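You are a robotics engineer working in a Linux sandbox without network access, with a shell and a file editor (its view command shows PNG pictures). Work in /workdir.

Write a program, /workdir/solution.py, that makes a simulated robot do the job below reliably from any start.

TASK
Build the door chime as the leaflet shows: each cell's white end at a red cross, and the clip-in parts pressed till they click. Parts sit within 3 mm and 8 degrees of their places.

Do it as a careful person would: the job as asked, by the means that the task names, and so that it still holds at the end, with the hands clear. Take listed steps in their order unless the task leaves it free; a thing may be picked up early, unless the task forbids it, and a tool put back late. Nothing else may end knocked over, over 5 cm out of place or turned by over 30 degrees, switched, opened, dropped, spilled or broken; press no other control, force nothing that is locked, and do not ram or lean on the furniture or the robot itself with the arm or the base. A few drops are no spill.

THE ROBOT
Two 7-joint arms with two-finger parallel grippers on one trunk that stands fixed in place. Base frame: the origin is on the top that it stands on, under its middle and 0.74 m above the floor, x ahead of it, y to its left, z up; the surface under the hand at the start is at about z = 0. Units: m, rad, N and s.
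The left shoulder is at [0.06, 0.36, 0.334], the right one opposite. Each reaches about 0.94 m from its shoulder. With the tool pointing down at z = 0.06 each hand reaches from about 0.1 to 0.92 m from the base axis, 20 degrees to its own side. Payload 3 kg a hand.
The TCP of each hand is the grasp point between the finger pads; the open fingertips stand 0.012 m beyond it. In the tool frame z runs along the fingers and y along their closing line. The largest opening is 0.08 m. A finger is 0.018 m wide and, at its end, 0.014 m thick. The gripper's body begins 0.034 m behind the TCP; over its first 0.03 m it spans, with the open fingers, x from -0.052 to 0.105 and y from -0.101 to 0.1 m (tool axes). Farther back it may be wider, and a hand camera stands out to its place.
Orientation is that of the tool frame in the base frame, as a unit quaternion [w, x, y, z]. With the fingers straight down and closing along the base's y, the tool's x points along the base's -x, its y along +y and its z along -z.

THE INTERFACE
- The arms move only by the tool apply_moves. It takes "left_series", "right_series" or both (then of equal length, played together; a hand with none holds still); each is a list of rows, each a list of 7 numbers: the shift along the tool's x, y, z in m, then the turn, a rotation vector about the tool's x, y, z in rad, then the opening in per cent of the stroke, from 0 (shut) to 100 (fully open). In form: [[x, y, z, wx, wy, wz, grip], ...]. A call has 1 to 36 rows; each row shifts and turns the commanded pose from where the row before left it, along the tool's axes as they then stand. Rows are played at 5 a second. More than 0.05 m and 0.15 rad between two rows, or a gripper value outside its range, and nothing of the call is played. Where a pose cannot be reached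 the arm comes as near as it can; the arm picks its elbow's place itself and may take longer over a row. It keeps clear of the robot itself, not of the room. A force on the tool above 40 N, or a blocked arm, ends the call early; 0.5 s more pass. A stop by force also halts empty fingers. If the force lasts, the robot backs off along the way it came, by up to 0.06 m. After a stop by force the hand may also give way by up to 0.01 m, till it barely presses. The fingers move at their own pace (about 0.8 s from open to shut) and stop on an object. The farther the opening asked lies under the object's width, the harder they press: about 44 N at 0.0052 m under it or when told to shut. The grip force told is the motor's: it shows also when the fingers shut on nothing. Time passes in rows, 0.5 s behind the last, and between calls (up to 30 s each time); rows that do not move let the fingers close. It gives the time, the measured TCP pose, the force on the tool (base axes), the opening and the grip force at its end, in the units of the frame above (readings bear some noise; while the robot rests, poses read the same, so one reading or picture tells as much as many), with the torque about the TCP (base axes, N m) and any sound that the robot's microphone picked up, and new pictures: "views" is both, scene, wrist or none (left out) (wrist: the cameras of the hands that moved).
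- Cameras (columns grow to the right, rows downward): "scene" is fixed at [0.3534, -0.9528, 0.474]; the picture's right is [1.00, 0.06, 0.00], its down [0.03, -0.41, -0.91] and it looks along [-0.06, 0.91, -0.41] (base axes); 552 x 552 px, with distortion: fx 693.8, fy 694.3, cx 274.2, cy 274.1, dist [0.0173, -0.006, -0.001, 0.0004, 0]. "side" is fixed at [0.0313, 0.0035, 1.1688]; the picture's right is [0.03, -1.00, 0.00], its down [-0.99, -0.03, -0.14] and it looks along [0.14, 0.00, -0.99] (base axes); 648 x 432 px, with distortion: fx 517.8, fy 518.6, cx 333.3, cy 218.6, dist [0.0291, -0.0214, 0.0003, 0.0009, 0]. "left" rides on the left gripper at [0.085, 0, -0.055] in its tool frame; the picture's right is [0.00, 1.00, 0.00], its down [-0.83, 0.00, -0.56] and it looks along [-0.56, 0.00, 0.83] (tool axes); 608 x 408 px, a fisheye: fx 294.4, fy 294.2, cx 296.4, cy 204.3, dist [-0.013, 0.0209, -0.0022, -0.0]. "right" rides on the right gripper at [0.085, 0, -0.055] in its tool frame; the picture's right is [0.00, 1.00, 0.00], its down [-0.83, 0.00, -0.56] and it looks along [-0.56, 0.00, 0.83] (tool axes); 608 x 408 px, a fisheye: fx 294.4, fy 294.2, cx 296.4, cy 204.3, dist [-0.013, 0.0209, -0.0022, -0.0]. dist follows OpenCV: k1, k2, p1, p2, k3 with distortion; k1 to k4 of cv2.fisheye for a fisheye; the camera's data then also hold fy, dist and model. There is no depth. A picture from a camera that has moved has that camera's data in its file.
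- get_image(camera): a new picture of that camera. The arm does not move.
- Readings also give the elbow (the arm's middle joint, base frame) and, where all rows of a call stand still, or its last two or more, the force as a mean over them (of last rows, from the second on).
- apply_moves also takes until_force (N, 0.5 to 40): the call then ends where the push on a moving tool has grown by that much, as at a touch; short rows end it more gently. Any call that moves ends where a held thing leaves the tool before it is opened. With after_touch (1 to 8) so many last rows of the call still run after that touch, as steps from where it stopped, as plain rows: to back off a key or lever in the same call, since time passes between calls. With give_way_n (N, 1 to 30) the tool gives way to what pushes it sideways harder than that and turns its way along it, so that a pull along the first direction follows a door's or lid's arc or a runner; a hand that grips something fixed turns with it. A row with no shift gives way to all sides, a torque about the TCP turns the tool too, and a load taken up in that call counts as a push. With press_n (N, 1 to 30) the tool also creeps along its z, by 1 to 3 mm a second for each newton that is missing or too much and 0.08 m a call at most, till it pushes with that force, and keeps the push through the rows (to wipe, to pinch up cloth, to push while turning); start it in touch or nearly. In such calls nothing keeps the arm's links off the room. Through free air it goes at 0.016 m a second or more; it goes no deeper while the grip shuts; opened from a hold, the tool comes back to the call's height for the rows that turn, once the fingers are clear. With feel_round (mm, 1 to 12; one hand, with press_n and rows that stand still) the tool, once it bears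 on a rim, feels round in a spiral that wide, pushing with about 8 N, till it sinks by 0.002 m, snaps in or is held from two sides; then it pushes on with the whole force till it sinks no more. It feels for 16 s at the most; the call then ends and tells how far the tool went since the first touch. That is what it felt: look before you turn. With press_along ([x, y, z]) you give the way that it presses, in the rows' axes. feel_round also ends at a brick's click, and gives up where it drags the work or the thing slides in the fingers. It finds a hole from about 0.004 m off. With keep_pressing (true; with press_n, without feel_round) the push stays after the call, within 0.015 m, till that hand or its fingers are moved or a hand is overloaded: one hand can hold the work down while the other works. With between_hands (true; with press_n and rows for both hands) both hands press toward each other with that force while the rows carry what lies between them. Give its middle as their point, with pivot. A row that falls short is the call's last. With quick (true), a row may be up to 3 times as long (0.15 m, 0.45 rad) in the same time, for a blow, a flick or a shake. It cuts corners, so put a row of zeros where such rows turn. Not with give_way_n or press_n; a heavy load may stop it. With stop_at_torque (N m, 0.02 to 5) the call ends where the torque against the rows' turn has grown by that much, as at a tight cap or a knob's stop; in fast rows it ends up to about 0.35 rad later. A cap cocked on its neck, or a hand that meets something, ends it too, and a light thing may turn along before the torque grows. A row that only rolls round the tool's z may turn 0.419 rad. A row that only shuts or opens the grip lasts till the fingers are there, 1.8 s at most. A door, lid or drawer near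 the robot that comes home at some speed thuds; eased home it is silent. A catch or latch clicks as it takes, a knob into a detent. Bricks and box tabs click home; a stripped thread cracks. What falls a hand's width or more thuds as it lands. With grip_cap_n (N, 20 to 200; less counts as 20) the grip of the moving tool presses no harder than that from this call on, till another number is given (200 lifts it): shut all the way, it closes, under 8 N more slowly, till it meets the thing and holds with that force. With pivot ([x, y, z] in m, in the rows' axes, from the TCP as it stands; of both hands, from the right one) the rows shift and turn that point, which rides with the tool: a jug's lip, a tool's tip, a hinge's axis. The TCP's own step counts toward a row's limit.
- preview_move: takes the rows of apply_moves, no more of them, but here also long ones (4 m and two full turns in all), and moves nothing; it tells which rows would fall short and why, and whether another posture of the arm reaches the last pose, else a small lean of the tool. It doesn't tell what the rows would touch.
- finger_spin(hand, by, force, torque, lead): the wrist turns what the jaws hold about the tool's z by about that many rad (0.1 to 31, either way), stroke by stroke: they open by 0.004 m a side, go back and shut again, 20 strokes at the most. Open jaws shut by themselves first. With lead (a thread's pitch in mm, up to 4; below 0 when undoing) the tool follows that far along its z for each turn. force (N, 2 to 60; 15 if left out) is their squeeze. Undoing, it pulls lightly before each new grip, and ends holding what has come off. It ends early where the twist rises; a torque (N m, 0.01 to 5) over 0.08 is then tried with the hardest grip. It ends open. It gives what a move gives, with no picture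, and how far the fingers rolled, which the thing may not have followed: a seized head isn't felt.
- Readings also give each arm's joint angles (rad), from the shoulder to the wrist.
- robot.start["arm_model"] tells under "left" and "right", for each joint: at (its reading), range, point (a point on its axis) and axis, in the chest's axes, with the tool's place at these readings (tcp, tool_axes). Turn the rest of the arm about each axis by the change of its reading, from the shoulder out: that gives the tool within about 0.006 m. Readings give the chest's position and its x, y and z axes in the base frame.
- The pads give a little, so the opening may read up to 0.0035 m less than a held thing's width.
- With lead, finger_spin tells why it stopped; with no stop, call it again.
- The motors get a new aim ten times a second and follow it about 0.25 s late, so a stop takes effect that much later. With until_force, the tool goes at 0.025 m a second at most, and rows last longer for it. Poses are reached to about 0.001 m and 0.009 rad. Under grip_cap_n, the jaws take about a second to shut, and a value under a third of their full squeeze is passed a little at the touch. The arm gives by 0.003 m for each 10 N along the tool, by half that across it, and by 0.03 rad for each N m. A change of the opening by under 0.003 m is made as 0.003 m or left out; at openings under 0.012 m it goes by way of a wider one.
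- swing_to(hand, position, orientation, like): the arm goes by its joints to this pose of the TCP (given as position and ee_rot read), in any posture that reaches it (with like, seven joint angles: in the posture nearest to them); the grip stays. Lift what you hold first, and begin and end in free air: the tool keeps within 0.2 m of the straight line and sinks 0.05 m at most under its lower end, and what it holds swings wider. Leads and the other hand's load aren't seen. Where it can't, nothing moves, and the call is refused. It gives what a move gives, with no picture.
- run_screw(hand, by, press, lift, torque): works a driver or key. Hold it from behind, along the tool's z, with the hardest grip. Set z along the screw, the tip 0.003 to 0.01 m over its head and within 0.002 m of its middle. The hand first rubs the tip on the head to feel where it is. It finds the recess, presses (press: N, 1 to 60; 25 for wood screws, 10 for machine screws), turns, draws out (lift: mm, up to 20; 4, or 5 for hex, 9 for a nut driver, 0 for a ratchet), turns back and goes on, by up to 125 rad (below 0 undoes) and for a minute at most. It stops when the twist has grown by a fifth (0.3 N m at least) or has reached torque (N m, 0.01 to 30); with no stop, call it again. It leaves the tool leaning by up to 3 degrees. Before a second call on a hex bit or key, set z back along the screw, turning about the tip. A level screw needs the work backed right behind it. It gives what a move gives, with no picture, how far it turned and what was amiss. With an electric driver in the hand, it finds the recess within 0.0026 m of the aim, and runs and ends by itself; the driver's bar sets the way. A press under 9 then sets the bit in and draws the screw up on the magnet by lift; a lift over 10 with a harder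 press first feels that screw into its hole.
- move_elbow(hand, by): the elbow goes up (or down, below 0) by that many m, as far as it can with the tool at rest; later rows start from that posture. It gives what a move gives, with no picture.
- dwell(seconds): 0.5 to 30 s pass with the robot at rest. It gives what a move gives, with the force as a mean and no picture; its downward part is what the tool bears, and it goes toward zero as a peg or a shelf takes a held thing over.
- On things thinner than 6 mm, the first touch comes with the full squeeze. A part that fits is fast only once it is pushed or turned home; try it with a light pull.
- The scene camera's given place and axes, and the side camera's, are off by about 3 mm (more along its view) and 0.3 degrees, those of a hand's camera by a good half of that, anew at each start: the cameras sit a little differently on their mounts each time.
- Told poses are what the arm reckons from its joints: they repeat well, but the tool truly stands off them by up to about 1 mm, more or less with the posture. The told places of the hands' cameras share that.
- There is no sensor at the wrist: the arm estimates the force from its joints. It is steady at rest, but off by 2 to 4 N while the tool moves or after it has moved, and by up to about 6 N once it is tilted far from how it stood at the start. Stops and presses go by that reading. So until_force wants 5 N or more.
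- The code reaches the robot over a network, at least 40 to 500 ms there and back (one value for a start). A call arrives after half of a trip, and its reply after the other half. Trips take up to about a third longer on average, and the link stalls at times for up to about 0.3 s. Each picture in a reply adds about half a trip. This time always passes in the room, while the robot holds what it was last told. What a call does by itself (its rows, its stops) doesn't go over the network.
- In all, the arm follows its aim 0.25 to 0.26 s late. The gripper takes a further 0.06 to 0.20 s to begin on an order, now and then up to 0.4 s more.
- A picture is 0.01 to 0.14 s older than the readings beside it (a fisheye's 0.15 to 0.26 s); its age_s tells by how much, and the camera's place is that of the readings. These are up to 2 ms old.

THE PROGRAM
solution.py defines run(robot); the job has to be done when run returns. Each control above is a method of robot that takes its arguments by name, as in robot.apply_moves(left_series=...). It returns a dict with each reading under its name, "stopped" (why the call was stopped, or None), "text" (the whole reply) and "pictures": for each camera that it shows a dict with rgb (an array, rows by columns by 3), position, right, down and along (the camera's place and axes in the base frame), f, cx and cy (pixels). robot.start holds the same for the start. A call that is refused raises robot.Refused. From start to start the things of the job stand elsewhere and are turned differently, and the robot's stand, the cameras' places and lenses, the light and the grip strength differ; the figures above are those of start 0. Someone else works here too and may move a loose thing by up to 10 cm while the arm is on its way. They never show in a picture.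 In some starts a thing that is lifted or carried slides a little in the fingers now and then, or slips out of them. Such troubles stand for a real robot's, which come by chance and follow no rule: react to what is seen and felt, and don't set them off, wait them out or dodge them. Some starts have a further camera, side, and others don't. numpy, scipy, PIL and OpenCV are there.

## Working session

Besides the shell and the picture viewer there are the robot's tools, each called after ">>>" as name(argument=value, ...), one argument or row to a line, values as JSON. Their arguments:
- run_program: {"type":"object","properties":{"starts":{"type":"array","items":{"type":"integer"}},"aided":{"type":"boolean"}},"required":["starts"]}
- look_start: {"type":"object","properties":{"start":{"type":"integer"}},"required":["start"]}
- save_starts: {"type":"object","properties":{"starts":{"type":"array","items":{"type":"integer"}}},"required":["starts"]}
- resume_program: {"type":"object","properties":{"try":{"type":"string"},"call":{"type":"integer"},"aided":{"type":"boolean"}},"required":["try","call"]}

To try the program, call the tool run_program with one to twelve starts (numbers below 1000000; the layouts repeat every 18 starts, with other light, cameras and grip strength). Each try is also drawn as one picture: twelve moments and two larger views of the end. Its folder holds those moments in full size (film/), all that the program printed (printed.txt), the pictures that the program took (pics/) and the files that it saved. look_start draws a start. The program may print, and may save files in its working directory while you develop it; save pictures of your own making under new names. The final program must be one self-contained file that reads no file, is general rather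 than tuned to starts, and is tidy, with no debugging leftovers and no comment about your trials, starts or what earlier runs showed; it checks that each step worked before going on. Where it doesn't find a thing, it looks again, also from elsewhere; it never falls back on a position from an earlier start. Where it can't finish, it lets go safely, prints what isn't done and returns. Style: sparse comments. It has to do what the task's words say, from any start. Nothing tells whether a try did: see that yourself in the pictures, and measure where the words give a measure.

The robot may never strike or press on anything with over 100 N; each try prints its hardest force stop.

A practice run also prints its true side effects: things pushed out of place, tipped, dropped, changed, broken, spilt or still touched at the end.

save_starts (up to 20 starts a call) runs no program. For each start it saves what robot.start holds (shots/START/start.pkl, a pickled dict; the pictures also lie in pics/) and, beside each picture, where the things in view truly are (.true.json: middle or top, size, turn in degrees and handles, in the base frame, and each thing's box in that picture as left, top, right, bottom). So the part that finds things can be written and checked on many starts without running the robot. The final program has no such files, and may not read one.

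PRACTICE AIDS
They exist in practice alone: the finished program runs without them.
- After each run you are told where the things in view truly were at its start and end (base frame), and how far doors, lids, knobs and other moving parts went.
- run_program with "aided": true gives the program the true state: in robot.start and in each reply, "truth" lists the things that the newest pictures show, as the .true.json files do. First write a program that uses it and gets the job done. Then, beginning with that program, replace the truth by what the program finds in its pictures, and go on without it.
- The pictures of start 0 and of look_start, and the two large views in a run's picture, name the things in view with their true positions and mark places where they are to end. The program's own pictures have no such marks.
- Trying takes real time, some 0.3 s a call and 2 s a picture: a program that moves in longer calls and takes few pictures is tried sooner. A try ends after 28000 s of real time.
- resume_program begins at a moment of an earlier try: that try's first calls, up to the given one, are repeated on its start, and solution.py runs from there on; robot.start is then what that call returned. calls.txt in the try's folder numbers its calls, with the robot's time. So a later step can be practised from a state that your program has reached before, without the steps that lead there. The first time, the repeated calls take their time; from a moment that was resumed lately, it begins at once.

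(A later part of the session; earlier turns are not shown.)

>>> run_program(
  starts=[3],
  aided=true,
)

```text
start 3: the program ran to its end; ended at 97 s after 736 calls; force stops 0; side effects: none; picture: runs/029_start3/film.png
truly, at the start (base frame, m): long tone bar middle [0.45, 0.305, 0.019], turned -90.0 degrees; short tone bar middle [0.5, 0.305, 0.019], turned -90.0 degrees; chime cell middle [0.472, -0.197, 0.017], turned 180.0 degrees; chime cell middle [0.472, -0.283, 0.017], turned 180.0 degrees; bar mount middle [0.127, 0.261, 0.008], turned -29.0 degrees; bar mount middle [0.491, 0.091, 0.008], turned -169.0 degrees; bar mount middle [0.253, 0.226, 0.008], turned 150.0 degrees; bar mount middle [0.491, 0.181, 0.008], turned 109.0 degrees; long resonator middle [0.516, 0.013, 0.01], turned 173.0 degrees; short resonator middle [0.387, 0.312, 0.01], turned 122.0 degrees; striker coil middle [0.379, -0.423, 0.012], turned -95.0 degrees; striker coil middle [0.295, -0.282, 0.012], turned 150.0 degrees; terminal block middle [0.376, -0.36, 0.007], turned -102.0 degrees; cell strap middle [0.309, -0.184, 0.006], turned -89.0 degrees; door chime leaflet middle [0.696, 0.052, 0.133], turned -90.0 degrees; chime back plate middle [0.345, 0.02, 0.022], turned -90.0 degrees
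truly, at the end (base frame, m): long tone bar middle [0.45, 0.305, 0.019], turned -90.0 degrees; short tone bar middle [0.5, 0.305, 0.019], turned -90.0 degrees; chime cell middle [0.472, -0.197, 0.017], turned 180.0 degrees; chime cell middle [0.472, -0.283, 0.017], turned 180.0 degrees; bar mount middle [0.127, 0.261, 0.008], turned -29.0 degrees; bar mount middle [0.491, 0.091, 0.008], turned -169.0 degrees; bar mount middle [0.253, 0.226, 0.008], turned 150.0 degrees; bar mount middle [0.491, 0.181, 0.008], turned 109.0 degrees; long resonator middle [0.516, 0.013, 0.01], turned 173.0 degrees; short resonator middle [0.387, 0.312, 0.01], turned 122.0 degrees; striker coil middle [0.379, -0.423, 0.012], turned -95.0 degrees; striker coil middle [0.295, -0.282, 0.012], turned 150.0 degrees; terminal block middle [0.376, -0.36, 0.007], turned -102.0 degrees; cell strap middle [0.309, -0.184, 0.006], turned -89.0 degrees
 box 0', 'z68 r 161.5 gap 27.5 box 0'] rt: row 1 (row 1: joint 2, 4 at its end (1 is at the shoulder); short by 0.388 m and 1.763 rad; 
left -15 t+ 0 cam -1 ['z18 r 211.0 gap 28.3 box 3', 'z68 r 212.5 gap 40.0 box 0'] rt: row 1 (row 1: joint 2, 4 at its end (1 is at the shoulder); short by 0.199 m and 0.419 rad; 
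left -15 t+ 20 camera up ['z18 r 182.5 gap 35.4 box 3', 'z68 r 178.0 gap 30.9 box 3'] rt: row 1 (row 1: the arm would meet the robot's body; short by 0.165 m and 0.367 rad; no clear 
left -15 t+ 35 camera up ['z18 r 154.0 gap 30.2 box 3', 'z68 r 127.0 gap 22.2 box 3'] rt: row 1 (row 1: the arm would meet the robot's body; short by 0.154 m and 0.367 rad; no clear 
left -15 t+ 52 camera up ['z18 r 124.0 gap 25.1 box 8', 'z68 r 118.0 gap 19.7 box 8'] rt: row 1 (row 1: the arm would meet the robot's body; short by 0.016 m and 0.035 rad; no clear 
left -15 t+ 65 camera up ['z18 r 100.0 gap 3.2 box 8', 'z68 r 118.0 gap 22.2 box 8'] rt: row 1 (row 1: the arm would meet the robot's body; short by 0.014 m and 0.035 rad; no clear 
left -15 t- 0 cam 1 ['z18 r 155.5 gap 19.8 box 1', 'z68 r 155.5 gap 32.7 box 1'] rt: row 1 (row 1: joint 2, 4 at its end (1 is at the shoulder); short by 0.232 m and 0.838 rad; 
left -15 t- 20 camera down ['z18 r 136.0 gap 22.4 box 1', 'z68 r 137.5 gap 32.9 box 1'] rt: row 1 (row 1: joint 2, 4 at its end (1 is at the shoulder); short by 0.223 m and 0.803 rad; 
left -15 t- 35 camera down ['z18 r 119.5 gap 21.4 box 4', 'z68 r 145.0 gap 40.0 box 0'] rt: row 1 (row 1: the arm would meet the robot's body; short by 0.223 m and 0.838 rad; no clear 
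left -15 t- 52 camera down ['z18 r 100.0 gap 2.9 box 4', 'z68 r 118.0 gap 19.7 box 4'] rt: row 1 (row 1: joint 4, 7 at its end (1 is at the shoulder); short by 0.219 m and 0.838 rad; 
left -15 t- 65 camera down ['z18 r 91.0 gap -4.6 box 4', 'z68 r 118.0 gap 22.2 box 4'] rt: row 1 (row 1: the arm would meet the robot's body; short by 0.066 m and 0.262 rad; no clear 
left -15 r+ 0 cam -0 ['z18 r 206.5 gap 18.8 box 0', 'z68 r 206.5 gap 31.7 box 0'] rt: row 1 (row 1: joint 2, 4 at its end (1 is at the shoulder); short by 0.203 m and 0.995 rad; 
left -15 r+ 18 cam 0 ['z18 r 185.5 gap 25.5 box 0', 'z68 r 185.5 gap 26.3 box 0'] rt: row 1 (row 1: the arm would meet the robot's body; short by 0.14 m and 0.698 rad; no clear p
left -15 r+ 35 cam -0 ['z18 r 161.5 gap 25.0 box 0', 'z68 r 160.0 gap 26.2 box 0'] rt: row 1 (row 1: the arm would meet the robot's body; short by 0.004 m and 0.017 rad; no clear
```

```bash
cd /workdir; cut -c1-175 runs/029_start3/printed.txt | sed 's/rt: row 1 (row 1://'
```

```text
right -56 t+ 0 cam -1 ['z18 r 215.5 gap 31.9 box 3', 'z68 r 215.5 gap 40.0 box 0'] o the arm would meet the robot's body; short by 0.264 m and 0.017 rad; no c
right -56 t+ 20 camera up ['z18 r 185.5 gap 39.2 box 3', 'z68 r 178.0 gap 31.7 box 3'] o the arm would meet the robot's body; short by 0.224 m and 0.07 rad; n
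right -56 t+ 35 camera up ['z18 r 155.5 gap 32.5 box 3', 'z68 r 121.0 gap 19.3 box 3'] o the arm would meet the robot's body; short by 0.211 m and 0.122 rad; 
right -56 t+ 52 camera up ['z18 r 125.5 gap 23.1 box 8', 'z68 r 119.5 gap 20.5 box 8'] o the arm would meet the robot's body; short by 0.159 m and 0.122 rad; 
right -56 t+ 65 camera up ['z18 r 101.5 gap 3.8 box 8', 'z68 r 118.0 gap 20.6 box 8'] o the arm would meet the robot's body; short by 0.008 m and 0.0 rad; no 
right -56 t- 0 cam 1 ['z18 r 158.5 gap 23.8 box 1', 'z68 r 187.0 gap 40.0 box 0'] o the arm would meet the robot's body; short by 0.276 m and 0.855 rad; no cl
right -56 t- 20 camera down ['z18 r 140.5 gap 24.3 box 1', 'z68 r 139.0 gap 35.2 box 1'] o the arm would meet the robot's body; short by 0.629 m and 1.868 rad
right -56 t- 35 camera down ['z18 r 122.5 gap 21.2 box 4', 'z68 r 122.5 gap 21.2 box 4'] o the arm would meet the robot's body; short by 0.664 m and 1.955 rad
right -56 t- 52 camera down ['z18 r 104.5 gap 6.5 box 4', 'z68 r 121.0 gap 21.3 box 4'] o the arm would meet the robot's body; short by 0.688 m and 2.025 rad;
right -56 t- 65 camera down ['z18 r 101.5 gap 3.8 box 4', 'z68 r 119.5 gap 21.4 box 4'] o the arm would meet the robot's body; short by 0.701 m and 2.077 rad;
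right -56 r+ 0 cam 0 ['z18 r 206.5 gap 17.4 box 0', 'z68 r 206.5 gap 32.5 box 0'] o joint 2, 7 at its end (1 is at the shoulder); short by 0.319 m and 0.541 r
right -56 r+ 18 cam -0 ['z18 r 188.5 gap 26.7 box 0', 'z68 r 188.5 gap 30.1 box 0'] o joint 2, 7 at its end (1 is at the shoulder); short by 0.301 m and 0.524
right -56 r+ 35 cam 0 ['z18 r 164.5 gap 28.8 box 0', 'z68 r 158.5 gap 25.8 box 0'] o joint 7 at its end (1 is at the shoulder); short by 0.289 m and 0.506 rad
right -15 t+ 0 cam -1 ['z18 r 214.0 gap 31.3 box 3', 'z68 r 214.0 gap 40.0 box 0'] o the arm would meet the robot's body; short by 0.009 m and 0.0 rad; no cle
right -15 t+ 20 camera up ['z18 r 184.0 gap 36.9 box 3', 'z68 r 178.0 gap 30.9 box 3'] o the arm would meet the robot's body; short by 0.005 m and 0.0 rad; no
right -15 t+ 35 camera up ['z18 r 154.0 gap 30.2 box 3', 'z68 r 127.0 gap 22.2 box 3'] o the arm would meet the other arm; short by 0.009 m and 0.0 rad; no cl
right -15 t+ 52 camera up ['z18 r 124.0 gap 25.1 box 8', 'z68 r 119.5 gap 20.8 box 8'] o the arm would meet the other arm; short by 0.013 m and 0.017 rad; no 
right -15 t+ 65 camera up ['z18 r 101.5 gap 4.5 box 8', 'z68 r 119.5 gap 23.5 box 8'] o the arm would meet the robot's body; short by 0.003 m and 0.0 rad; no 
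right -15 t- 0 cam 1 ['z18 r 157.0 gap 21.3 box 1', 'z68 r 175.0 gap 40.0 box 0'] o joint 2, 7 at its end (1 is at the shoulder); short by 0.497 m and 1.152 r
right -15 t- 20 camera down ['z18 r 139.0 gap 23.4 box 1', 'z68 r 139.0 gap 34.4 box 1'] o the arm would meet the robot's body; short by 0.506 m and 1.152 rad
right -15 t- 35 camera down ['z18 r 121.0 gap 22.9 box 4', 'z68 r 122.5 gap 24.4 box 4'] o the arm would meet the robot's body; short by 0.513 m and 1.187 rad
right -15 t- 52 camera down ['z18 r 104.5 gap 5.6 box 4', 'z68 r 119.5 gap 20.8 box 4'] o the arm would meet the robot's body; short by 0.504 m and 1.187 rad;
right -15 t- 65 camera down ['z18 r 101.5 gap 4.5 box 4', 'z68 r 119.5 gap 23.5 box 4'] o the arm would meet the robot's body; short by 0.481 m and 1.134 rad;
right -15 r+ 0 cam -0 ['z18 r 205.0 gap 17.3 box 0', 'z68 r 206.5 gap 31.7 box 0'] o the arm would meet the robot's body; short by 0.229 m and 0.209 rad; no c
right -15 r+ 18 cam 0 ['z18 r 187.0 gap 26.0 box 0', 'z68 r 187.0 gap 27.8 box 0'] o the arm would meet the robot's body; short by 0.176 m and 0.175 rad; no c
right -15 r+ 35 cam -0 ['z18 r 163.0 gap 26.5 box 0', 'z68 r 157.0 gap 24.5 box 0'] o the arm would meet the robot's body; short by 0.143 m and 0.157 rad; no 
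left -56 t+ 0 cam -1 ['z18 r 215.5 gap 31.9 box 3', 'z68 r 215.5 gap 40.0 box 0']  joint 2, 4 at its end (1 is at the shoulder); short by 0.337 m and 0.977 ra
left -56 t+ 20 camera up ['z18 r 185.5 gap 39.2 box 3', 'z68 r 179.5 gap 33.2 box 3']  the arm would meet the robot's body; short by 0.319 m and 0.942 rad; no
left -56 t+ 35 camera up ['z18 r 157.0 gap 34.0 box 3', 'z68 r 119.5 gap 18.4 box 3']  the arm would meet the robot's body; short by 0.296 m and 0.942 rad; no
left -56 t+ 52 camera up ['z18 r 125.5 gap 23.1 box 8', 'z68 r 121.0 gap 21.3 box 8']  the arm would meet the robot's body; short by 0.264 m and 0.873 rad; no
left -56 t+ 65 camera up ['z18 r 101.5 gap 3.8 box 8', 'z68 r 119.5 gap 21.4 box 8']  the arm would meet the robot's body; short by 0.22 m and 0.75 rad; no cl
left -56 t- 0 cam 1 ['z18 r 158.5 gap 23.8 box 1', 'z68 r 158.5 gap 36.5 box 1']  joint 2, 4 at its end (1 is at the shoulder); short by 0.321 m and 0.646 rad
left -56 t- 20 camera down ['z18 r 139.0 gap 23.8 box 1', 'z68 r 139.0 gap 35.2 box 1']  joint 2, 4 at its end (1 is at the shoulder); short by 0.334 m and 0.
left -56 t- 35 camera down ['z18 r 122.5 gap 21.2 box 4', 'z68 r 145.0 gap 40.0 box 0']  joint 2, 4 at its end (1 is at the shoulder); short by 0.35 m and 0.7
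left -56 t- 52 camera down ['z18 r 103.0 gap 5.0 box 4', 'z68 r 119.5 gap 20.5 box 4']  joint 2, 4 at its end (1 is at the shoulder); short by 0.363 m and 0.9
left -56 t- 65 camera down ['z18 r 91.0 gap -6.6 box 4', 'z68 r 119.5 gap 21.4 box 4']  the arm would meet the robot's body; short by 0.35 m and 0.942 rad; no
left -56 r+ 0 cam 0 ['z18 r 209.5 gap 19.1 box 0', 'z68 r 209.5 gap 35.5 box 0']  the arm would meet the robot's body; short by 0.35 m and 1.536 rad; no clear
left -56 r+ 18 cam -0 ['z18 r 188.5 gap 26.7 box 0', 'z68 r 188.5 gap 30.1 box 0']  the arm would meet the robot's body; short by 0.38 m and 1.676 rad; no cle
left -56 r+ 35 cam 0 ['z18 r 164.5 gap 28.8 box 0', 'z68 r 161.5 gap 27.5 box 0']  joint 2, 4 at its end (1 is at the shoulder); short by 0.388 m and 1.763 ra
left -15 t+ 0 cam -1 ['z18 r 211.0 gap 28.3 box 3', 'z68 r 212.5 gap 40.0 box 0']  joint 2, 4 at its end (1 is at the shoulder); short by 0.199 m and 0.419 ra
left -15 t+ 20 camera up ['z18 r 182.5 gap 35.4 box 3', 'z68 r 178.0 gap 30.9 box 3']  the arm would meet the robot's body; short by 0.165 m and 0.367 rad; no
left -15 t+ 35 camera up ['z18 r 154.0 gap 30.2 box 3', 'z68 r 127.0 gap 22.2 box 3']  the arm would meet the robot's body; short by 0.154 m and 0.367 rad; no
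left -15 t+ 52 camera up ['z18 r 124.0 gap 25.1 box 8', 'z68 r 118.0 gap 19.7 box 8']  the arm would meet the robot's body; short by 0.016 m and 0.035 rad; no
left -15 t+ 65 camera up ['z18 r 100.0 gap 3.2 box 8', 'z68 r 118.0 gap 22.2 box 8']  the arm would meet the robot's body; short by 0.014 m and 0.035 rad; no 
left -15 t- 0 cam 1 ['z18 r 155.5 gap 19.8 box 1', 'z68 r 155.5 gap 32.7 box 1']  joint 2, 4 at its end (1 is at the shoulder); short by 0.232 m and 0.838 rad
left -15 t- 20 camera down ['z18 r 136.0 gap 22.4 box 1', 'z68 r 137.5 gap 32.9 box 1']  joint 2, 4 at its end (1 is at the shoulder); short by 0.223 m and 0.
left -15 t- 35 camera down ['z18 r 119.5 gap 21.4 box 4', 'z68 r 145.0 gap 40.0 box 0']  the arm would meet the robot's body; short by 0.223 m and 0.838 rad; 
left -15 t- 52 camera down ['z18 r 100.0 gap 2.9 box 4', 'z68 r 118.0 gap 19.7 box 4']  joint 4, 7 at its end (1 is at the shoulder); short by 0.219 m and 0.8
left -15 t- 65 camera down ['z18 r 91.0 gap -4.6 box 4', 'z68 r 118.0 gap 22.2 box 4']  the arm would meet the robot's body; short by 0.066 m and 0.262 rad; n
left -15 r+ 0 cam -0 ['z18 r 206.5 gap 18.8 box 0', 'z68 r 206.5 gap 31.7 box 0']  joint 2, 4 at its end (1 is at the shoulder); short by 0.203 m and 0.995 ra
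left -15 r+ 18 cam 0 ['z18 r 185.5 gap 25.5 box 0', 'z68 r 185.5 gap 26.3 box 0']  the arm would meet the robot's body; short by 0.14 m and 0.698 rad; no clea
left -15 r+ 35 cam -0 ['z18 r 161.5 gap 25.0 box 0', 'z68 r 160.0 gap 26.2 box 0']  the arm would meet the robot's body; short by 0.004 m and 0.017 rad; no cl
```

```bash
cd /workdir; python - <<'EOF'
from ed import sub
sub('g_grips.py','''def best_hold(kind, across, axes, ups, play):
    """The grip with these tool axes that has the most pad on the part and keeps the hand off the table under each up axis."""''',
'''def best_hold(kind, across, axes, ups, play, shallow=False):
    """The grip with these tool axes that has the most pad on the part and keeps the hand off the table under each up axis.

    shallow: the one that reaches least far and still has half as much pad on it."""''')
sub('g_grips.py','''    for index in np.argsort(4 * np.linalg.norm(steps, axis=1) - overlap):
        if overlap[index] < 0.2 or width > 0.074:
            break
''','''    enough = (overlap >= max(0.2, 0.5 * shallow * overlap.max(initial=0))) & (width < 0.074)
    costs = 4 * np.linalg.norm(steps, axis=1) - overlap + 150 * shallow * steps @ axes[:, 2]
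    for index in np.flatnonzero(enough)[np.argsort(costs[enough])]:
''')
sub('g_grips.py','''def shifting_grips(kind, up, skew):''','''def shifting_grips(kind, up, skew, shallow):''')
sub('g_grips.py','''@ tool_axes(across, up), (up,), 0.009)
''','''@ tool_axes(across, up), (up,), 0.009, shallow)
''')
sub('g_grips.py','''    return (grip for skew in SKEWS for grip in shifting_grips(kind, tuple(up), skew))''',
'''    return (grip for skew in SKEWS for shallow in (False, True) for grip in shifting_grips(kind, tuple(up), skew, shallow))''')
EOF
./build.sh exp/log.py; cat > /tmp/t.py <<'EOF'
from dev import *
for kind,up in ((MOUNT,EX),(MOUNT,-EZ),(TERMINAL,-EZ),(LONG_RESONATOR,-EZ)):
  for skew in ((0,0,0),(35,0,0),(44,0,0),(52,0,0),(52,15,0),(52,30,0),(56,0,0),(-28,0,0)):
    for sh in (False,True):
        print(kind.name,up,skew,sh,[ (g.across.astype(int).tolist(),((g.pose[:3,3]-kind.centre)*1e3).round(1).tolist()) for g in shifting_grips(kind,tuple(up),skew,sh)][:3:2])
EOF
python /tmp/t.py
```

```text
2474 solution.py
bar mount [1. 0. 0.] (0, 0, 0) False [([0, 1, 0], [7.0, 0.0, -0.5]), ([0, 0, 1], [7.0, 0.5, 0.0])]
bar mount [1. 0. 0.] (0, 0, 0) True [([0, 1, 0], [13.0, 0.0, -0.5]), ([0, 0, 1], [13.0, 0.5, 0.0])]
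bar mount [1. 0. 0.] (35, 0, 0) False [([0, 1, 0], [9.7, 0.0, -1.9]), ([0, 0, 1], [9.6, 3.7, 0.0])]
bar mount [1. 0. 0.] (35, 0, 0) True [([0, 1, 0], [12.8, 0.0, -9.6]), ([0, 0, 1], [12.0, 9.0, 0.0])]
bar mount [1. 0. 0.] (44, 0, 0) False [([0, 1, 0], [9.6, 0.0, -1.6]), ([0, 0, 1], [9.3, 3.4, 0.0])]
bar mount [1. 0. 0.] (44, 0, 0) True [([0, 1, 0], [10.1, 0.0, -12.6]), ([0, 0, 1], [10.4, 10.8, 0.0])]
bar mount [1. 0. 0.] (52, 0, 0) False [([0, 1, 0], [8.6, 0.0, -2.1]), ([0, 0, 1], [8.6, 2.1, 0.0])]
bar mount [1. 0. 0.] (52, 0, 0) True [([0, 1, 0], [9.5, 0.0, -12.9]), ([0, 0, 1], [9.4, 10.4, 0.0])]
bar mount [1. 0. 0.] (52, 15, 0) False [([0, 1, 0], [8.6, 1.6, -1.8]), ([0, 0, 1], [8.6, 1.8, 1.6])]
bar mount [1. 0. 0.] (52, 15, 0) True [([0, 1, 0], [10.0, 1.6, -11.2]), ([0, 0, 1], [8.8, 9.5, 1.6])]
bar mount [1. 0. 0.] (52, 30, 0) False [([0, 1, 0], [8.6, 3.2, -0.6])]
bar mount [1. 0. 0.] (52, 30, 0) True [([0, 1, 0], [8.8, 3.2, -9.3])]
bar mount [1. 0. 0.] (56, 0, 0) False [([0, 1, 0], [12.3, 0.0, 2.3]), ([0, 0, 1], [12.8, 1.0, 0.0])]
bar mount [1. 0. 0.] (56, 0, 0) True [([0, 1, 0], [12.8, 0.0, -11.9]), ([0, 0, 1], [12.9, 9.4, 0.0])]
bar mount [1. 0. 0.] (-28, 0, 0) False [([0, 1, 0], [9.6, 0.0, 1.1]), ([0, 0, 1], [9.6, -1.1, 0.0])]
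bar mount [1. 0. 0.] (-28, 0, 0) True [([0, 1, 0], [12.8, 0.0, 7.9]), ([0, 0, 1], [13.5, -6.6, 0.0])]
bar mount [-0. -0. -1.] (0, 0, 0) False [([1, 0, 0], [0.0, 0.5, -3.0]), ([0, 1, 0], [-0.5, 0.0, -3.0])]
bar mount [-0. -0. -1.] (0, 0, 0) True [([1, 0, 0], [0.0, 0.5, -15.0]), ([0, 1, 0], [-0.5, 0.0, -15.0])]
bar mount [-0. -0. -1.] (35, 0, 0) False [([1, 0, 0], [0.0, 1.4, -6.3]), ([0, 1, 0], [-1.4, 0.0, -6.3])]
bar mount [-0. -0. -1.] (35, 0, 0) True [([1, 0, 0], [0.0, 6.6, -13.7]), ([0, 1, 0], [-6.6, 0.0, -13.7])]
bar mount [-0. -0. -1.] (44, 0, 0) False [([1, 0, 0], [0.0, 2.4, -6.1]), ([0, 1, 0], [-2.4, 0.0, -6.1])]
bar mount [-0. -0. -1.] (44, 0, 0) True [([1, 0, 0], [0.0, 9.0, -10.8]), ([0, 1, 0], [-7.9, 0.0, -11.8])]
bar mount [-0. -0. -1.] (52, 0, 0) False [([1, 0, 0], [0.0, 2.4, -5.0]), ([0, 1, 0], [-2.4, 0.0, -5.0])]
bar mount [-0. -0. -1.] (52, 0, 0) True [([1, 0, 0], [0.0, 10.4, -9.4]), ([0, 1, 0], [-10.4, 0.0, -9.4])]
bar mount [-0. -0. -1.] (52, 15, 0) False [([1, 0, 0], [1.6, 2.0, -5.0]), ([0, 1, 0], [-2.0, 1.6, -5.0])]
bar mount [-0. -0. -1.] (52, 15, 0) True [([1, 0, 0], [1.6, 9.4, -10.6]), ([0, 1, 0], [-8.6, 1.6, -10.0])]
bar mount [-0. -0. -1.] (52, 30, 0) False [([1, 0, 0], [3.2, 3.8, -5.1]), ([0, 1, 0], [-1.0, 3.2, -5.0])]
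bar mount [-0. -0. -1.] (52, 30, 0) True [([1, 0, 0], [3.2, 7.2, -11.2]), ([0, 1, 0], [-7.5, 3.2, -7.6])]
bar mount [-0. -0. -1.] (56, 0, 0) False [([1, 0, 0], [0.0, 3.6, -9.0]), ([0, 1, 0], [-3.6, 0.0, -9.0])]
bar mount [-0. -0. -1.] (56, 0, 0) True [([1, 0, 0], [0.0, 11.9, -9.2]), ([0, 1, 0], [-11.9, 0.0, -9.2])]
bar mount [-0. -0. -1.] (-28, 0, 0) False [([1, 0, 0], [0.0, -2.4, -5.5]), ([0, 1, 0], [2.4, 0.0, -5.5])]
bar mount [-0. -0. -1.] (-28, 0, 0) True [([1, 0, 0], [0.0, -6.6, -13.5]), ([0, 1, 0], [4.0, 0.0, -14.9])]
terminal block [-0. -0. -1.] (0, 0, 0) False [([1, 0, 0], [0.0, 0.5, -4.0]), ([0, 1, 0], [1.0, 0.0, -4.0])]
terminal block [-0. -0. -1.] (0, 0, 0) True [([1, 0, 0], [0.0, 0.5, -14.0]), ([0, 1, 0], [1.0, 0.0, -14.0])]
terminal block [-0. -0. -1.] (35, 0, 0) False [([1, 0, 0], [0.0, -0.4, -6.4]), ([0, 1, 0], [-1.4, 0.0, -6.3])]
terminal block [-0. -0. -1.] (35, 0, 0) True [([1, 0, 0], [0.0, 20.4, -12.6]), ([0, 1, 0], [-6.0, 0.0, -12.9])]
terminal block [-0. -0. -1.] (44, 0, 0) False [([1, 0, 0], [0.0, -6.1, -5.9]), ([0, 1, 0], [-2.4, 0.0, -6.1])]
terminal block [-0. -0. -1.] (44, 0, 0) True [([1, 0, 0], [0.0, 23.5, -10.7]), ([0, 1, 0], [-7.9, 0.0, -11.8])]
terminal block [-0. -0. -1.] (52, 0, 0) False [([1, 0, 0], [0.0, 0.7, -5.6]), ([0, 1, 0], [-3.2, 0.0, -5.7])]
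terminal block [-0. -0. -1.] (52, 0, 0) True [([1, 0, 0], [0.0, 25.5, -7.9]), ([0, 1, 0], [-9.5, 0.0, -10.6])]
terminal block [-0. -0. -1.] (52, 15, 0) False [([1, 0, 0], [1.6, 15.8, -5.9])]
terminal block [-0. -0. -1.] (52, 15, 0) True [([1, 0, 0], [1.6, 23.4, -7.9])]
terminal block [-0. -0. -1.] (52, 30, 0) False [([1, 0, 0], [3.2, 14.3, -6.5])]
terminal block [-0. -0. -1.] (52, 30, 0) True [([1, 0, 0], [3.2, 19.9, -8.4])]
terminal block [-0. -0. -1.] (56, 0, 0) False [([1, 0, 0], [0.0, -3.9, -9.4]), ([0, 1, 0], [-1.9, 0.0, -9.7])]
terminal block [-0. -0. -1.] (56, 0, 0) True [([1, 0, 0], [0.0, 26.0, -9.7]), ([0, 1, 0], [-11.0, 0.0, -10.5])]
terminal block [-0. -0. -1.] (-28, 0, 0) False [([1, 0, 0], [0.0, 0.7, -6.1]), ([0, 1, 0], [1.1, 0.0, -6.2])]
terminal block [-0. -0. -1.] (-28, 0, 0) True [([1, 0, 0], [0.0, -18.7, -13.8]), ([0, 1, 0], [5.3, 0.0, -14.2])]
long resonator [-0. -0. -1.] (0, 0, 0) False [([0, 1, 0], [-0.5, 0.0, 0.0])]
long resonator [-0. -0. -1.] (0, 0, 0) True [([0, 1, 0], [-0.5, 0.0, -20.0])]
long resonator [-0. -0. -1.] (35, 0, 0) False [([0, 1, 0], [-3.9, 0.0, -4.6])]
long resonator [-0. -0. -1.] (35, 0, 0) True [([0, 1, 0], [-28.7, 0.0, -16.5])]
long resonator [-0. -0. -1.] (44, 0, 0) False [([0, 1, 0], [-6.6, 0.0, -6.1])]
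long resonator [-0. -0. -1.] (44, 0, 0) True [([0, 1, 0], [-30.9, 0.0, -11.9])]
long resonator [-0. -0. -1.] (52, 0, 0) False [([0, 1, 0], [-9.0, 0.0, -6.4])]
long resonator [-0. -0. -1.] (52, 0, 0) True [([0, 1, 0], [-32.3, 0.0, -7.4])]
long resonator [-0. -0. -1.] (52, 15, 0) False [([0, 1, 0], [-31.3, 1.6, -6.2])]
long resonator [-0. -0. -1.] (52, 15, 0) True [([0, 1, 0], [-31.0, 1.6, -9.8])]
long resonator [-0. -0. -1.] (52, 30, 0) False [([0, 1, 0], [-30.0, 3.2, -3.7])]
long resonator [-0. -0. -1.] (52, 30, 0) True [([0, 1, 0], [-31.2, 3.2, -12.2])]
long resonator [-0. -0. -1.] (56, 0, 0) False [([0, 1, 0], [-10.2, 0.0, -6.3])]
long resonator [-0. -0. -1.] (56, 0, 0) True [([0, 1, 0], [-31.0, 0.0, -7.7])]
long resonator [-0. -0. -1.] (-28, 0, 0) False [([0, 1, 0], [-0.8, 0.0, -2.7])]
long resonator [-0. -0. -1.] (-28, 0, 0) True [([0, 1, 0], [26.9, 0.0, -19.7])]
```

```bash
cd /workdir; python - <<'EOF'
from ed import sub
sub('g_grips.py','''(0, 9, -9, 18, -18)),
               key=lambda skew: np.abs(skew) @ (0.3, 1, 2.5))''','''(0, 9, -9, 18, -18), (0, 1)),
               key=lambda skew: np.abs(skew) @ (0.3, 1, 2.5, 25))''')
sub('g_grips.py','''def shifting_grips(kind, up, skew, shallow):
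    """Grips that only move a part; skew: the tool's lean, and how far it is turned and tipped against the part's sides."""
    up, (lean, turn, tip) = np.array(up), np.radians(skew)''','''def shifting_grips(kind, up, skew):
    """Grips that only move a part; skew: the tool's lean, its turn and tip against the part's sides, and whether it is shallow."""
    up, (lean, turn, tip), shallow = np.array(up), np.radians(skew[:3]), skew[3]''')
sub('g_grips.py','''    return (grip for skew in SKEWS for shallow in (False, True) for grip in shifting_grips(kind, tuple(up), skew, shallow))''',
'''    return (grip for skew in SKEWS for grip in shifting_grips(kind, tuple(up), skew))''')
sub('i_plan.py','''(way_out(tool)[2] == 1 or self.bench.allows(arm, tool)))''','''(way_out(tool)[2] == 1 or self.bench.allows(arm, tool, 3 * MM * (easy and self.kind not in BARS))))''')
sub('j_work.py','''    def allows(self, arm, tool):
        """Whether the robot would let the tool go to a pose close to its body, and above it."""
        self.park(self.other(arm))
        return all("no clear posture" not in arm.preview([shifted(tool, height * EZ)]) for height in (0, RISE))''',
'''    def allows(self, arm, tool, margin):
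        """Whether the robot would let the tool come down to a pose close to its body, and closer by the margin."""
        self.park(self.other(arm))
        poses = [shifted(tool, height * EZ - margin * way_out(tool)) for height in np.linspace(0, RISE, 4)]
        return all("no clear posture" not in arm.preview([pose]) for pose in poses)''')
EOF
sed -i 's/b.allows=lambda arm,tool:.*/b.allows=lambda arm,tool,m: hand_boxes(.03).carried(np.array([shifted(tool,h*EZ-m*way_out(tool)) for h in (0,.025,.05)])).gaps(TRUNK).min()>.023/' rp.py
sed -i "s/print(easy,m and (m.arm.side,/print(easy,m and (m.arm.side,(part.pose@m.grip.pose)[:3].round(3),/" rp.py
./build.sh exp/log.py; export OMP_NUM_THREADS=1; python rp.py runs/028_start129 101; python rp.py runs/028_start132 143; cat tcrop.py; cat ts2.py
```

```text
2475 solution.py
long tone bar [450. 304.  19.] [0. 0. 1.] 89.99999999999999
short tone bar [502. 304.  19.] [0. 0. 1.] 89.99999999999999
bar mount [127. 259.   8.] [1. 0. 0.] -100.37663203079332
clutter [[  49.  -702.    31.5]] [[21.  22.  31.5]]
clutter [[134.04 750.45  55.44]] [[ 36.96 105.99  55.44]]
clutter [[ 179.04 -708.88   37.9 ]] [[111.47  25.26  37.9 ]]
clutter [[283.69 738.4   40.61]] [[27.07 45.82 40.61]]
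clutter [[ 328. -706.   36.]] [[24. 38. 36.]]
clutter [[377.   742.07  34.9 ]] [[23.26 46.91 34.9 ]]
clutter [[ 396.   -708.     26.59]] [[24.79 17.73 26.59]]
clutter [[ 461.61 -708.93   35.55]] [[23.7  46.34 35.55]]
clutter [[562.  743.   40.5]] [[136.   27.   40.5]]
clutter [[ 603.08 -708.35   40.92]] [[97.12 27.28 40.92]]
clutter [[ 751.6  -577.2    58.32]] [[38.88 54.98 58.32]]
clutter [[758. 290.  24.]] [[16. 16. 24.]]
spots [[330.0, 260.0], [350.0, 400.0], [330.0, -260.0], [530.0, 140.0], [570.0, 320.0], [370.0, 520.0], [530.0, 0.0], [350.0, -380.0]]
True ('right', array([[ 0.58, -0.7 , -0.41,  0.13],
       [-0.57, -0.71,  0.4 ,  0.25],
       [-0.57, -0.  , -0.82,  0.02]]), array([ 335.75, -269.96,    8.  ]), False) seatings [('left', array([1., 0., 0.])), ('right', array([1., 0., 0.])), ('left', array([-1., -0., -0.])), ('right', array([-1., -0., -0.])), ('left', array([1., 0., 0.])), ('right', array([1., 0., 0.])), ('left', array([-1., -0., -0.])), ('right', array([-1., -0., -0.]))] 110 9 2.841633225999999
spots [[330.0, 260.0], [350.0, 400.0], [330.0, -260.0], [530.0, 140.0], [570.0, 320.0], [370.0, 520.0], [530.0, 0.0], [350.0, -380.0]]
False ('right', array([[ 0.63, -0.7 , -0.34,  0.13],
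       [-0.62, -0.71,  0.33,  0.26],
       [-0.47, -0.  , -0.88,  0.02]]), array([330. , 248.5,   8. ]), False) seatings [('left', array([1., 0., 0.])), ('right', array([1., 0., 0.])), ('left', array([-1., -0., -0.])), ('right', array([-1., -0., -0.])), ('left', array([1., 0., 0.])), ('right', array([1., 0., 0.])), ('left', array([-1., -0., -0.])), ('right', array([-1., -0., -0.]))] 26 9 0.6931252739999998
long tone bar [398. 304.  19.] [0. 0. 1.] 89.99999999999999
short tone bar [450. 302.  19.] [0. 0. 1.] 89.99999999999999
bar mount [340.  66.  16.] [-0. -0. -1.] 91.84890857810035
clutter [[ 170. -702.   42.]] [[ 28. 142.  42.]]
clutter [[342.   749.59  52.58]] [[ 35.05 314.09  52.58]]
clutter [[ 488. -706.   42.]] [[166.  28.  42.]]
clutter [[ 687.  -568.    52.5]] [[46.  35.  52.5]]
spots [[550.0, 300.0], [310.0, -220.0], [510.0, -280.0], [470.0, -460.0], [470.0, 520.0], [590.0, 420.0], [290.0, 240.0], [330.0, -340.0]]
True None seatings [('right', array([1., 0., 0.])), ('left', array([1., 0., 0.])), ('right', array([-1., -0., -0.])), ('left', array([-1., -0., -0.])), ('right', array([1., 0., 0.])), ('left', array([1., 0., 0.])), ('right', array([-1., -0., -0.])), ('left', array([-1., -0., -0.]))] 4 4 16.404214131
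spots [[550.0, 300.0], [310.0, -220.0], [510.0, -280.0], [470.0, -460.0], [470.0, 520.0], [590.0, 420.0], [290.0, 240.0], [330.0, -340.0]]
False None seatings [('right', array([1., 0., 0.])), ('left', array([1., 0., 0.])), ('right', array([-1., -0., -0.])), ('left', array([-1., -0., -0.])), ('right', array([1., 0., 0.])), ('left', array([1., 0., 0.])), ('right', array([-1., -0., -0.])), ('left', array([-1., -0., -0.]))] 4 4 6.522304224999999
from dev import *
import sys
def crop(run,f,name,size=90,scale=3.6):
    p=f'runs/{run.replace("s","_start")}/v{int(f):03d}.pkl'
    v=loadv(p); d=v.d
    poses=[q for n,q in d['loose'] if n==name]+([d['tool']@d['held'][1]] if d['held'] else [])
    if not poses: poses=[d['plate']@d['seated'][-1][1]]
    cs=[v.project(apply(q,KINDS[name].centre)[None])[0] for q in poses]
    c=min(cs,key=lambda c:np.linalg.norm(c-(300,220)))
    im=cv2.getRectSubPix(np.ascontiguousarray(d['image'][:,:,::-1]),(size,size),tuple(map(float,c)))
    im=cv2.resize((255*(im/255)**.7).astype(np.uint8),None,fx=scale,fy=scale,interpolation=cv2.INTER_CUBIC); cv2.putText(im,f'{run} {f}',(5,20),0,.6,(0,255,255),2); return im
if __name__=='__main__':
    name=sys.argv[1]; size=int(os.environ.get('SZ',90))
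    ims=[crop(a.split(':')[0],f,name,size,324/size) for a in sys.argv[2:] for f in a.split(':')[1].split(',')]
    while len(ims)%5: ims.append(ims[0]*0)
    cv2.imwrite('v/a.png',np.vstack([np.hstack(ims[i:i+5]) for i in range(0,len(ims),5)]))
from dev import *
import re
S.note=lambda *a:None
bad={'025_start103','025_start104','027_start119','027_start121','027_start122','022_start68','023_start74'}
for d in sorted(glob.glob('runs/02[2-7]_start*')):
    if not os.path.exists(d+'/log.txt') or (len(sys.argv)>1 and d[5:] not in bad): continue
    L=open(d+'/log.txt').read().split('\n'); cur=None; last=None; row=[]
    for l in L:
        m=re.search(r'\[v(\d+)\]',l)
        if m: last=int(m.group(1))
        m=re.search(r' move (.*?) (left|right) ',l)
        if m: cur=m.group(1)
        if ' locate ' in l and cur=='terminal block' and os.path.exists(f'{d}/v{last:03d}.pkl'):
            v=loadv(f'{d}/v{last:03d}.pkl')
            ids=[i for i,(n,p) in enumerate(v.d['loose']) if n=='terminal block']
            others=scene_of(v,ids[0]); pose=v.d['loose'][ids[0]][1]
            s=identify([v],TERMINAL,apply(pose,TERMINAL.centre),others,before=pose)
            row.append('L%d %s'%(last,s and 'turn %3.0f up %s q%.1f m%.2f lead %.2f s%+d'%(turn_between(TERMINAL,s.pose,pose)/DEG,up_axis(s.pose).astype(int),s.quality,s.match,s.lead,s.screws)))
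    if row: print(d[5:],'BAD' if d[5:] in bad else '   ',' | '.join(row))
```

```bash
cd /workdir; grep -h "inspect bar mount <bar mount (0 -\?1 0)\|inspect bar mount <bar mount (-\?0 -\?0 -1)" runs/02[2-8]*/log.txt | wc -l; grep "inspect \(bar mount\|long res\|short res\|coil\)" runs/02[2-8]*/log.txt | grep -v "(1 0 0)\|None" | grep -v "resonator (0 1 0)" | sed 's/runs.//; s/.log.txt//' | cut -c1-140
```

```text
34
022_start55: 204.5 inspect coil <coil (0 0 1) 0.986 0.119 1 False>
022_start55: 273.5 inspect coil <coil (0 0 1) 0.988 0.123 1 False>
022_start55: 805.6 inspect bar mount <bar mount (0 0 1) 1 0.194 0.0962 False>
022_start55: 850.1 inspect bar mount <bar mount (0 0 1) 0.982 0.188 0.0738 False>
022_start55: 955.7 inspect bar mount <bar mount (0 0 1) 0.984 0.215 0.214 False>
022_start55: 995.8 inspect bar mount <bar mount (0 0 1) 1 0.157 0.142 False>
022_start59: 329.9 inspect coil <coil (0 0 1) 0.825 0.173 1 False>
022_start59: 556.0 inspect coil <coil (0 0 1) 0.771 0.122 1 False>
022_start59: 651.1 inspect coil <coil (0 0 1) 0.936 0.165 0.764 False>
022_start59:1135.1 inspect bar mount <bar mount (0 0 1) 1 0.294 0.0777 False>
022_start59:1197.2 inspect bar mount <bar mount (0 0 1) 1 0.271 0.0829 False>
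022_start59:1416.3 inspect bar mount <bar mount (0 0 1) 1 0.243 0.103 False>
022_start59:1495.4 inspect bar mount <bar mount (0 0 1) 1 0.244 0.145 False>
022_start59:1722.3 inspect bar mount <bar mount (0 0 1) 0.902 0.214 0.207 True>
022_start59:1724.9 inspect bar mount <bar mount (0 0 1) 0.824 0.213 0.113 True>
022_start70: 268.5 inspect coil <coil (0 0 1) 0.989 0.165 0.63 False>
022_start70: 533.5 inspect long resonator <long resonator (0 0 1) 0.938 0.333 0.0267 False>
022_start70: 537.5 inspect long resonator <long resonator (0 0 1) 0.899 0.371 0.0321 False>
022_start70: 541.7 inspect long resonator <long resonator (0 0 1) 0.87 0.365 0.00911 False>
023_start59: 266.4 inspect coil <coil (0 0 1) 0.889 0.198 0.539 False>
023_start59: 303.3 inspect coil <coil (0 0 1) 0.871 0.187 0.473 False>
023_start70: 156.1 inspect coil <coil (0 0 1) 0.877 0.136 0.594 False>
023_start70: 333.0 inspect coil <coil (-0 -0 -1) 0.993 0.277 1 False>
023_start70: 335.5 inspect coil <coil (-0 -0 -1) 0.993 0.245 1 False>
023_start70: 338.1 inspect coil <coil (-0 -0 -1) 0.986 0.249 1 False>
023_start70: 340.6 inspect coil <coil (-0 -0 -1) 0.986 0.249 1 False>
023_start70: 343.2 inspect coil <coil (-0 -0 -1) 0.993 0.242 1 False>
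023_start70: 345.8 inspect coil <coil (-0 -0 -1) 0.986 0.247 1 False>
023_start73: 150.7 inspect coil <coil (0 0 1) 0.954 0.133 0.532 False>
023_start73: 184.9 inspect coil <coil (0 0 1) 0.914 0.138 0.536 False>
023_start73: 422.6 inspect coil <coil (0 0 1) 0.95 0.142 0.524 False>
023_start73: 448.4 inspect coil <coil (0 0 1) 0.747 0.158 0.523 False>
023_start74:1728.8 inspect long resonator <long resonator (0 0 1) 0.774 0.358 0.0291 False>
023_start74:1732.5 inspect long resonator <long resonator (0 0 1) 0.861 0.279 0.0476 False>
023_start74:1799.6 inspect long resonator <long resonator (0 0 1) 0.815 0.365 0.0291 False>
023_start74:1803.0 inspect long resonator <long resonator (0 0 1) 0.873 0.288 0.052 False>
023_start74:1928.5 inspect long resonator <long resonator (0 0 1) 0.996 0.179 0.0291 False>
023_start74:1931.4 inspect long resonator <long resonator (0 0 1) 0.909 0.209 0.0476 False>
023_start74:1970.4 inspect long resonator <long resonator (0 0 1) 0.991 0.286 0.0978 False>
023_start74:2011.1 inspect long resonator <long resonator (0 0 1) 0.984 0.188 0.0291 False>
023_start74:2014.2 inspect long resonator <long resonator (0 0 1) 0.871 0.215 0.0405 False>
023_start74:2054.7 inspect long resonator <long resonator (0 0 1) 1 0.284 0.103 False>
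023_start74:2094.5 inspect long resonator <long resonator (0 0 1) 0.996 0.219 0.0945 False>
023_start74:2249.8 inspect short resonator <short resonator (0 0 1) 0.992 0.238 0.0952 False>
023_start74:2287.5 inspect short resonator <short resonator (0 0 1) 0.991 0.325 0.0291 False>
023_start74:2290.3 inspect short resonator <short resonator (0 0 1) 0.946 0.317 0.0774 False>
023_start74:2469.5 inspect short resonator <short resonator (0 0 1) 0.983 0.246 0.0963 False>
023_start74:2472.3 inspect short resonator <short resonator (0 0 1) 0.991 0.246 0.0898 False>
023_start74:2475.2 inspect short resonator <short resonator (0 0 1) 0.991 0.247 0.0821 False>
023_start74:2478.2 inspect short resonator <short resonator (0 0 1) 0.991 0.246 0.0849 False>
023_start74:2481.1 inspect short resonator <short resonator (0 0 1) 0.991 0.249 0.0861 False>
023_start76: 164.0 inspect coil <coil (0 0 1) 0.994 0.193 0.623 False>
023_start76: 237.9 inspect coil <coil (0 0 1) 0.921 0.179 1 False>
023_start76: 556.0 inspect long resonator <long resonator (0 0 1) 0.985 0.276 0.0104 False>
023_start76: 559.0 inspect long resonator <long resonator (0 0 1) 0.908 0.288 0.0733 False>
023_start81:1038.7 inspect bar mount <bar mount (0 0 1) 0.985 0.133 0.24 False>
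023_start87:1042.0 inspect bar mount <bar mount (0 0 1) 1 0.196 0.111 False>
023_start87:1175.7 inspect bar mount <bar mount (0 0 1) 1 0.173 0.131 False>
025_start102: 334.0 inspect coil <coil (0 0 1) 0.988 0.16 1 False>
025_start102: 906.5 inspect long resonator <long resonator (-0 -0 -1) 0.758 0.381 0.0291 False>
025_start102: 910.0 inspect long resonator <long resonator (-0 -0 -1) 0.826 0.294 0.0172 False>
025_start102: 918.0 inspect long resonator <long resonator (0 0 1) 0.801 0.299 0.000422 False>
025_start102:1051.7 inspect short resonator <short resonator (0 0 1) 0.836 0.124 0.0329 True>
025_start102:1063.3 inspect short resonator <short resonator (0 0 1) 0.71 0.106 0.0776 True>
025_start103: 694.8 inspect short resonator <short resonator (-0 -0 -1) 0.991 0.333 0.0291 False>
025_start103: 697.6 inspect short resonator <short resonator (0 0 1) 0.905 0.316 0.0235 False>
025_start103: 701.1 inspect short resonator <short resonator (0 0 1) 0.771 0.295 0.0829 False>
025_start103: 879.2 inspect bar mount <bar mount (0 0 1) 0.984 0.257 0.0493 False>
025_start104: 842.5 inspect bar mount <bar mount (0 1 0) 0.976 0.271 0.0841 False>
025_start104: 932.2 inspect bar mount <bar mount (0 0 1) 1 0.185 0.181 False>
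025_start106: 173.1 inspect coil <coil (0 0 1) 0.893 0.141 0.477 True>
025_start106: 176.0 inspect coil <coil (0 0 1) 0.859 0.142 0.792 True>
025_start106: 744.3 inspect long resonator <short resonator (0 0 1) 0.868 0.0737 0.0201 False>
025_start106: 749.2 inspect short resonator <short resonator (0 0 1) 0.861 0.107 0.0616 False>
025_start106: 765.0 inspect short resonator <long resonator (0 0 1) 1 0.103 0.147 False>
025_start106: 796.9 inspect long resonator <long resonator (0 0 1) 1 0.101 0.195 False>
025_start106: 802.9 inspect long resonator <long resonator (0 0 1) 1 0.1 0.214 False>
025_start106: 808.9 inspect long resonator <long resonator (0 0 1) 1 0.105 0.224 False>
025_start106: 814.8 inspect long resonator <long resonator (0 0 1) 0.973 0.101 0.189 False>
025_start106: 820.6 inspect long resonator <long resonator (0 0 1) 0.991 0.0995 0.171 False>
025_start106: 826.2 inspect long resonator <long resonator (0 0 1) 1 0.099 0.252 False>
025_start106: 831.6 inspect long resonator <long resonator (0 0 1) 1 0.103 0.222 False>
025_start106: 837.8 inspect long resonator <long resonator (0 0 1) 1 0.102 0.238 False>
025_start106: 844.0 inspect long resonator <long resonator (0 0 1) 1 0.104 0.223 False>
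025_start106: 850.2 inspect long resonator <long resonator (0 0 1) 1 0.101 0.222 False>
025_start109: 224.0 inspect coil <coil (0 0 1) 0.889 0.206 0.41 True>
025_start109: 228.3 inspect coil <coil (0 0 1) 0.638 0.182 0.546 True>
025_start109:1023.6 inspect bar mount <bar mount (0 0 1) 0.984 0.282 0.113 False>
025_start109:1137.8 inspect bar mount <bar mount (0 0 1) 1 0.215 0.187 False>
025_start111:1091.5 inspect bar mount <bar mount (-0 -0 -1) 0.9 0.155 0.0269 False>
025_start112: 688.1 inspect bar mount <bar mount (0 0 1) 1 0.265 0.091 False>
027_start114: 574.2 inspect long resonator <long resonator (0 0 1) 0.88 0.134 0.0292 True>
027_start114: 577.5 inspect long resonator <long resonator (0 0 1) 0.747 0.109 0.0124 True>
027_start114: 583.9 inspect long resonator <long resonator (0 0 1) 0.736 0.116 0.0207 True>
027_start116: 968.2 inspect bar mount <bar mount (-0 -0 -1) 0.911 0.202 0.116 False>
027_start116:1222.5 inspect bar mount <bar mount (0 0 1) 0.968 0.157 0.161 False>
027_start116:1266.4 inspect bar mount <bar mount (0 0 1) 0.949 0.187 0.145 False>
027_start117: 727.9 inspect short resonator <short resonator (0 0 1) 0.958 0.221 0.0224 False>
027_start117: 736.2 inspect short resonator <short resonator (0 0 1) 0.991 0.217 0.0626 False>
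027_start117: 934.9 inspect bar mount <bar mount (0 0 1) 0.982 0.267 0.0359 False>
027_start117: 938.0 inspect bar mount <bar mount (0 0 1) 0.972 0.235 0.125 False>
027_start117: 960.6 inspect bar mount <bar mount (0 1 0) 0.981 0.117 0.0115 False>
027_start117: 963.6 inspect bar mount <bar mount (0 1 0) 0.815 0.201 0.0143 False>
027_start117: 971.3 inspect bar mount <bar mount (0 1 0) 0.892 0.24 0.0416 False>
027_start118:1084.2 inspect bar mount <bar mount (0 0 1) 0.929 0.272 0.0534 False>
027_start120: 139.8 inspect coil <coil (0 0 1) 0.991 0.117 0.535 False>
027_start120: 151.6 inspect coil <coil (0 0 1) 0.979 0.105 1 False>
027_start120: 440.7 inspect long resonator <long resonator (-0 -0 -1) 0.934 0.22 0.0291 False>
027_start120: 443.9 inspect long resonator <long resonator (0 0 1) 0.897 0.255 0.0186 False>
027_start120: 447.0 inspect long resonator <long resonator (0 0 1) 0.895 0.263 0.0873 False>
027_start121: 208.9 inspect coil <coil (-0 -0 -1) 0.949 0.203 1 False>
027_start121: 363.4 inspect coil <coil (0 0 1) 0.934 0.175 1 False>
028_start127: 369.3 inspect coil <coil (0 0 1) 0.848 0.125 1 False>
028_start128: 861.4 inspect bar mount <bar mount (0 0 1) 1 0.206 0.169 False>
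028_start128: 966.4 inspect bar mount <bar mount (0 0 1) 1 0.147 0.177 False>
028_start129: 132.0 inspect coil <coil (-0 -0 -1) 0.981 0.198 1 False>
028_start129: 242.3 inspect coil <coil (-0 -0 -1) 0.933 0.203 1 False>
028_start129: 273.7 inspect coil <coil (-0 -0 -1) 0.99 0.186 1 False>
028_start130: 955.4 inspect bar mount <bar mount (0 0 1) 0.983 0.139 0.078 False>
028_start131: 843.6 inspect bar mount <bar mount (0 0 1) 0.977 0.194 0.263 True>
028_start131: 846.6 inspect bar mount <bar mount (0 0 1) 0.878 0.193 0.155 True>
028_start131:1119.0 inspect bar mount <bar mount (0 0 1) 0.983 0.229 0.0643 False>
028_start132: 603.8 inspect long resonator <long resonator (0 0 1) 0.747 0.155 0.00868 False>
028_start132: 607.5 inspect long resonator <long resonator (0 0 1) 0.855 0.156 0.0528 False>
028_start132:1047.8 inspect bar mount <bar mount (0 0 1) 1 0.212 0.225 False>
028_start132:1161.3 inspect bar mount <bar mount (-0 -0 -1) 0.735 0.333 0.0868 False>
028_start132:1243.2 inspect bar mount <bar mount (0 0 1) 1 0.129 0.224 False>
028_start132:1284.1 inspect bar mount <bar mount (0 1 0) 0.982 0.252 0.0361 False>
028_start132:1287.2 inspect bar mount <bar mount (0 1 0) 0.64 0.255 0.000821 False>
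028_start132:1292.1 inspect bar mount <bar mount (0 1 0) 0.718 0.263 0.021 False>
028_start132:1414.2 inspect bar mount <bar mount (-0 -0 -1) 0.639 0.2 0.0501 True>
028_start132:1419.4 inspect bar mount <bar mount (-0 -0 -1) 0.767 0.199 0.252 True>
028_start132:1436.5 inspect bar mount <bar mount (-0 -0 -1) 0.895 0.207 0.215 True>
028_start132:1439.7 inspect bar mount <bar mount (-0 -0 -1) 0.846 0.167 0.155 True>
028_start132:1452.3 inspect bar mount <bar mount (-0 -0 -1) 0.769 0.116 0.135 True>
028_start132:1455.6 inspect bar mount <bar mount (-0 -0 -1) 0.78 0.13 0.0974 True>
028_start132:1467.2 inspect bar mount <bar mount (-0 -0 -1) 0.805 0.144 0.0549 True>
028_start132:1470.2 inspect bar mount <bar mount (-0 -0 -1) 0.802 0.154 0.101 True>
028_start132:1480.0 inspect bar mount <bar mount (-0 -0 -1) 0.727 0.17 0.119 True>
028_start132:1488.1 inspect bar mount <bar mount (-0 -0 -1) 0.782 0.196 0.142 True>
028_start132:1502.4 inspect bar mount <bar mount (-0 -0 -1) 0.876 0.224 0.176 True>
028_start132:1505.6 inspect bar mount <bar mount (-0 -0 -1) 0.601 0.202 0.157 True>
028_start132:1523.6 inspect bar mount <bar mount (-0 -0 -1) 0.586 0.188 0.111 True>
028_start132:1529.2 inspect bar mount <bar mount (-0 -0 -1) 0.718 0.222 0.265 True>
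028_start132:1544.3 inspect bar mount <bar mount (-0 -0 -1) 0.865 0.201 0.246 True>
028_start132:1547.7 inspect bar mount <bar mount (-0 -0 -1) 0.597 0.184 0.184 True>
028_start132:1565.5 inspect bar mount <bar mount (-0 -0 -1) 0.554 0.175 0.152 True>
028_start132:1570.9 inspect bar mount <bar mount (-0 -0 -1) 0.589 0.191 0.109 True>
028_start132:1590.1 inspect bar mount <bar mount (-0 -0 -1) 0.829 0.211 0.187 True>
028_start132:1593.5 inspect bar mount <bar mount (-0 -0 -1) 0.611 0.2 0.139 True>
028_start132:1610.6 inspect bar mount <bar mount (-0 -0 -1) 0.6 0.21 0.139 True>
028_start132:1616.2 inspect bar mount <bar mount (-0 -0 -1) 0.691 0.191 0.173 True>
028_start132:1632.7 inspect bar mount <bar mount (-0 -0 -1) 0.927 0.216 0.242 True>
028_start132:1635.9 inspect bar mount <bar mount (-0 -0 -1) 0.871 0.171 0.199 True>
028_start135: 602.1 inspect long resonator <long resonator (-0 -0 -1) 0.901 0.28 0.0526 False>
028_start135: 754.5 inspect long resonator <long resonator (-0 -0 -1) 0.824 0.114 0.112 True>
028_start135: 758.9 inspect long resonator <long resonator (-0 -0 -1) 0.747 0.146 0.088 True>
```

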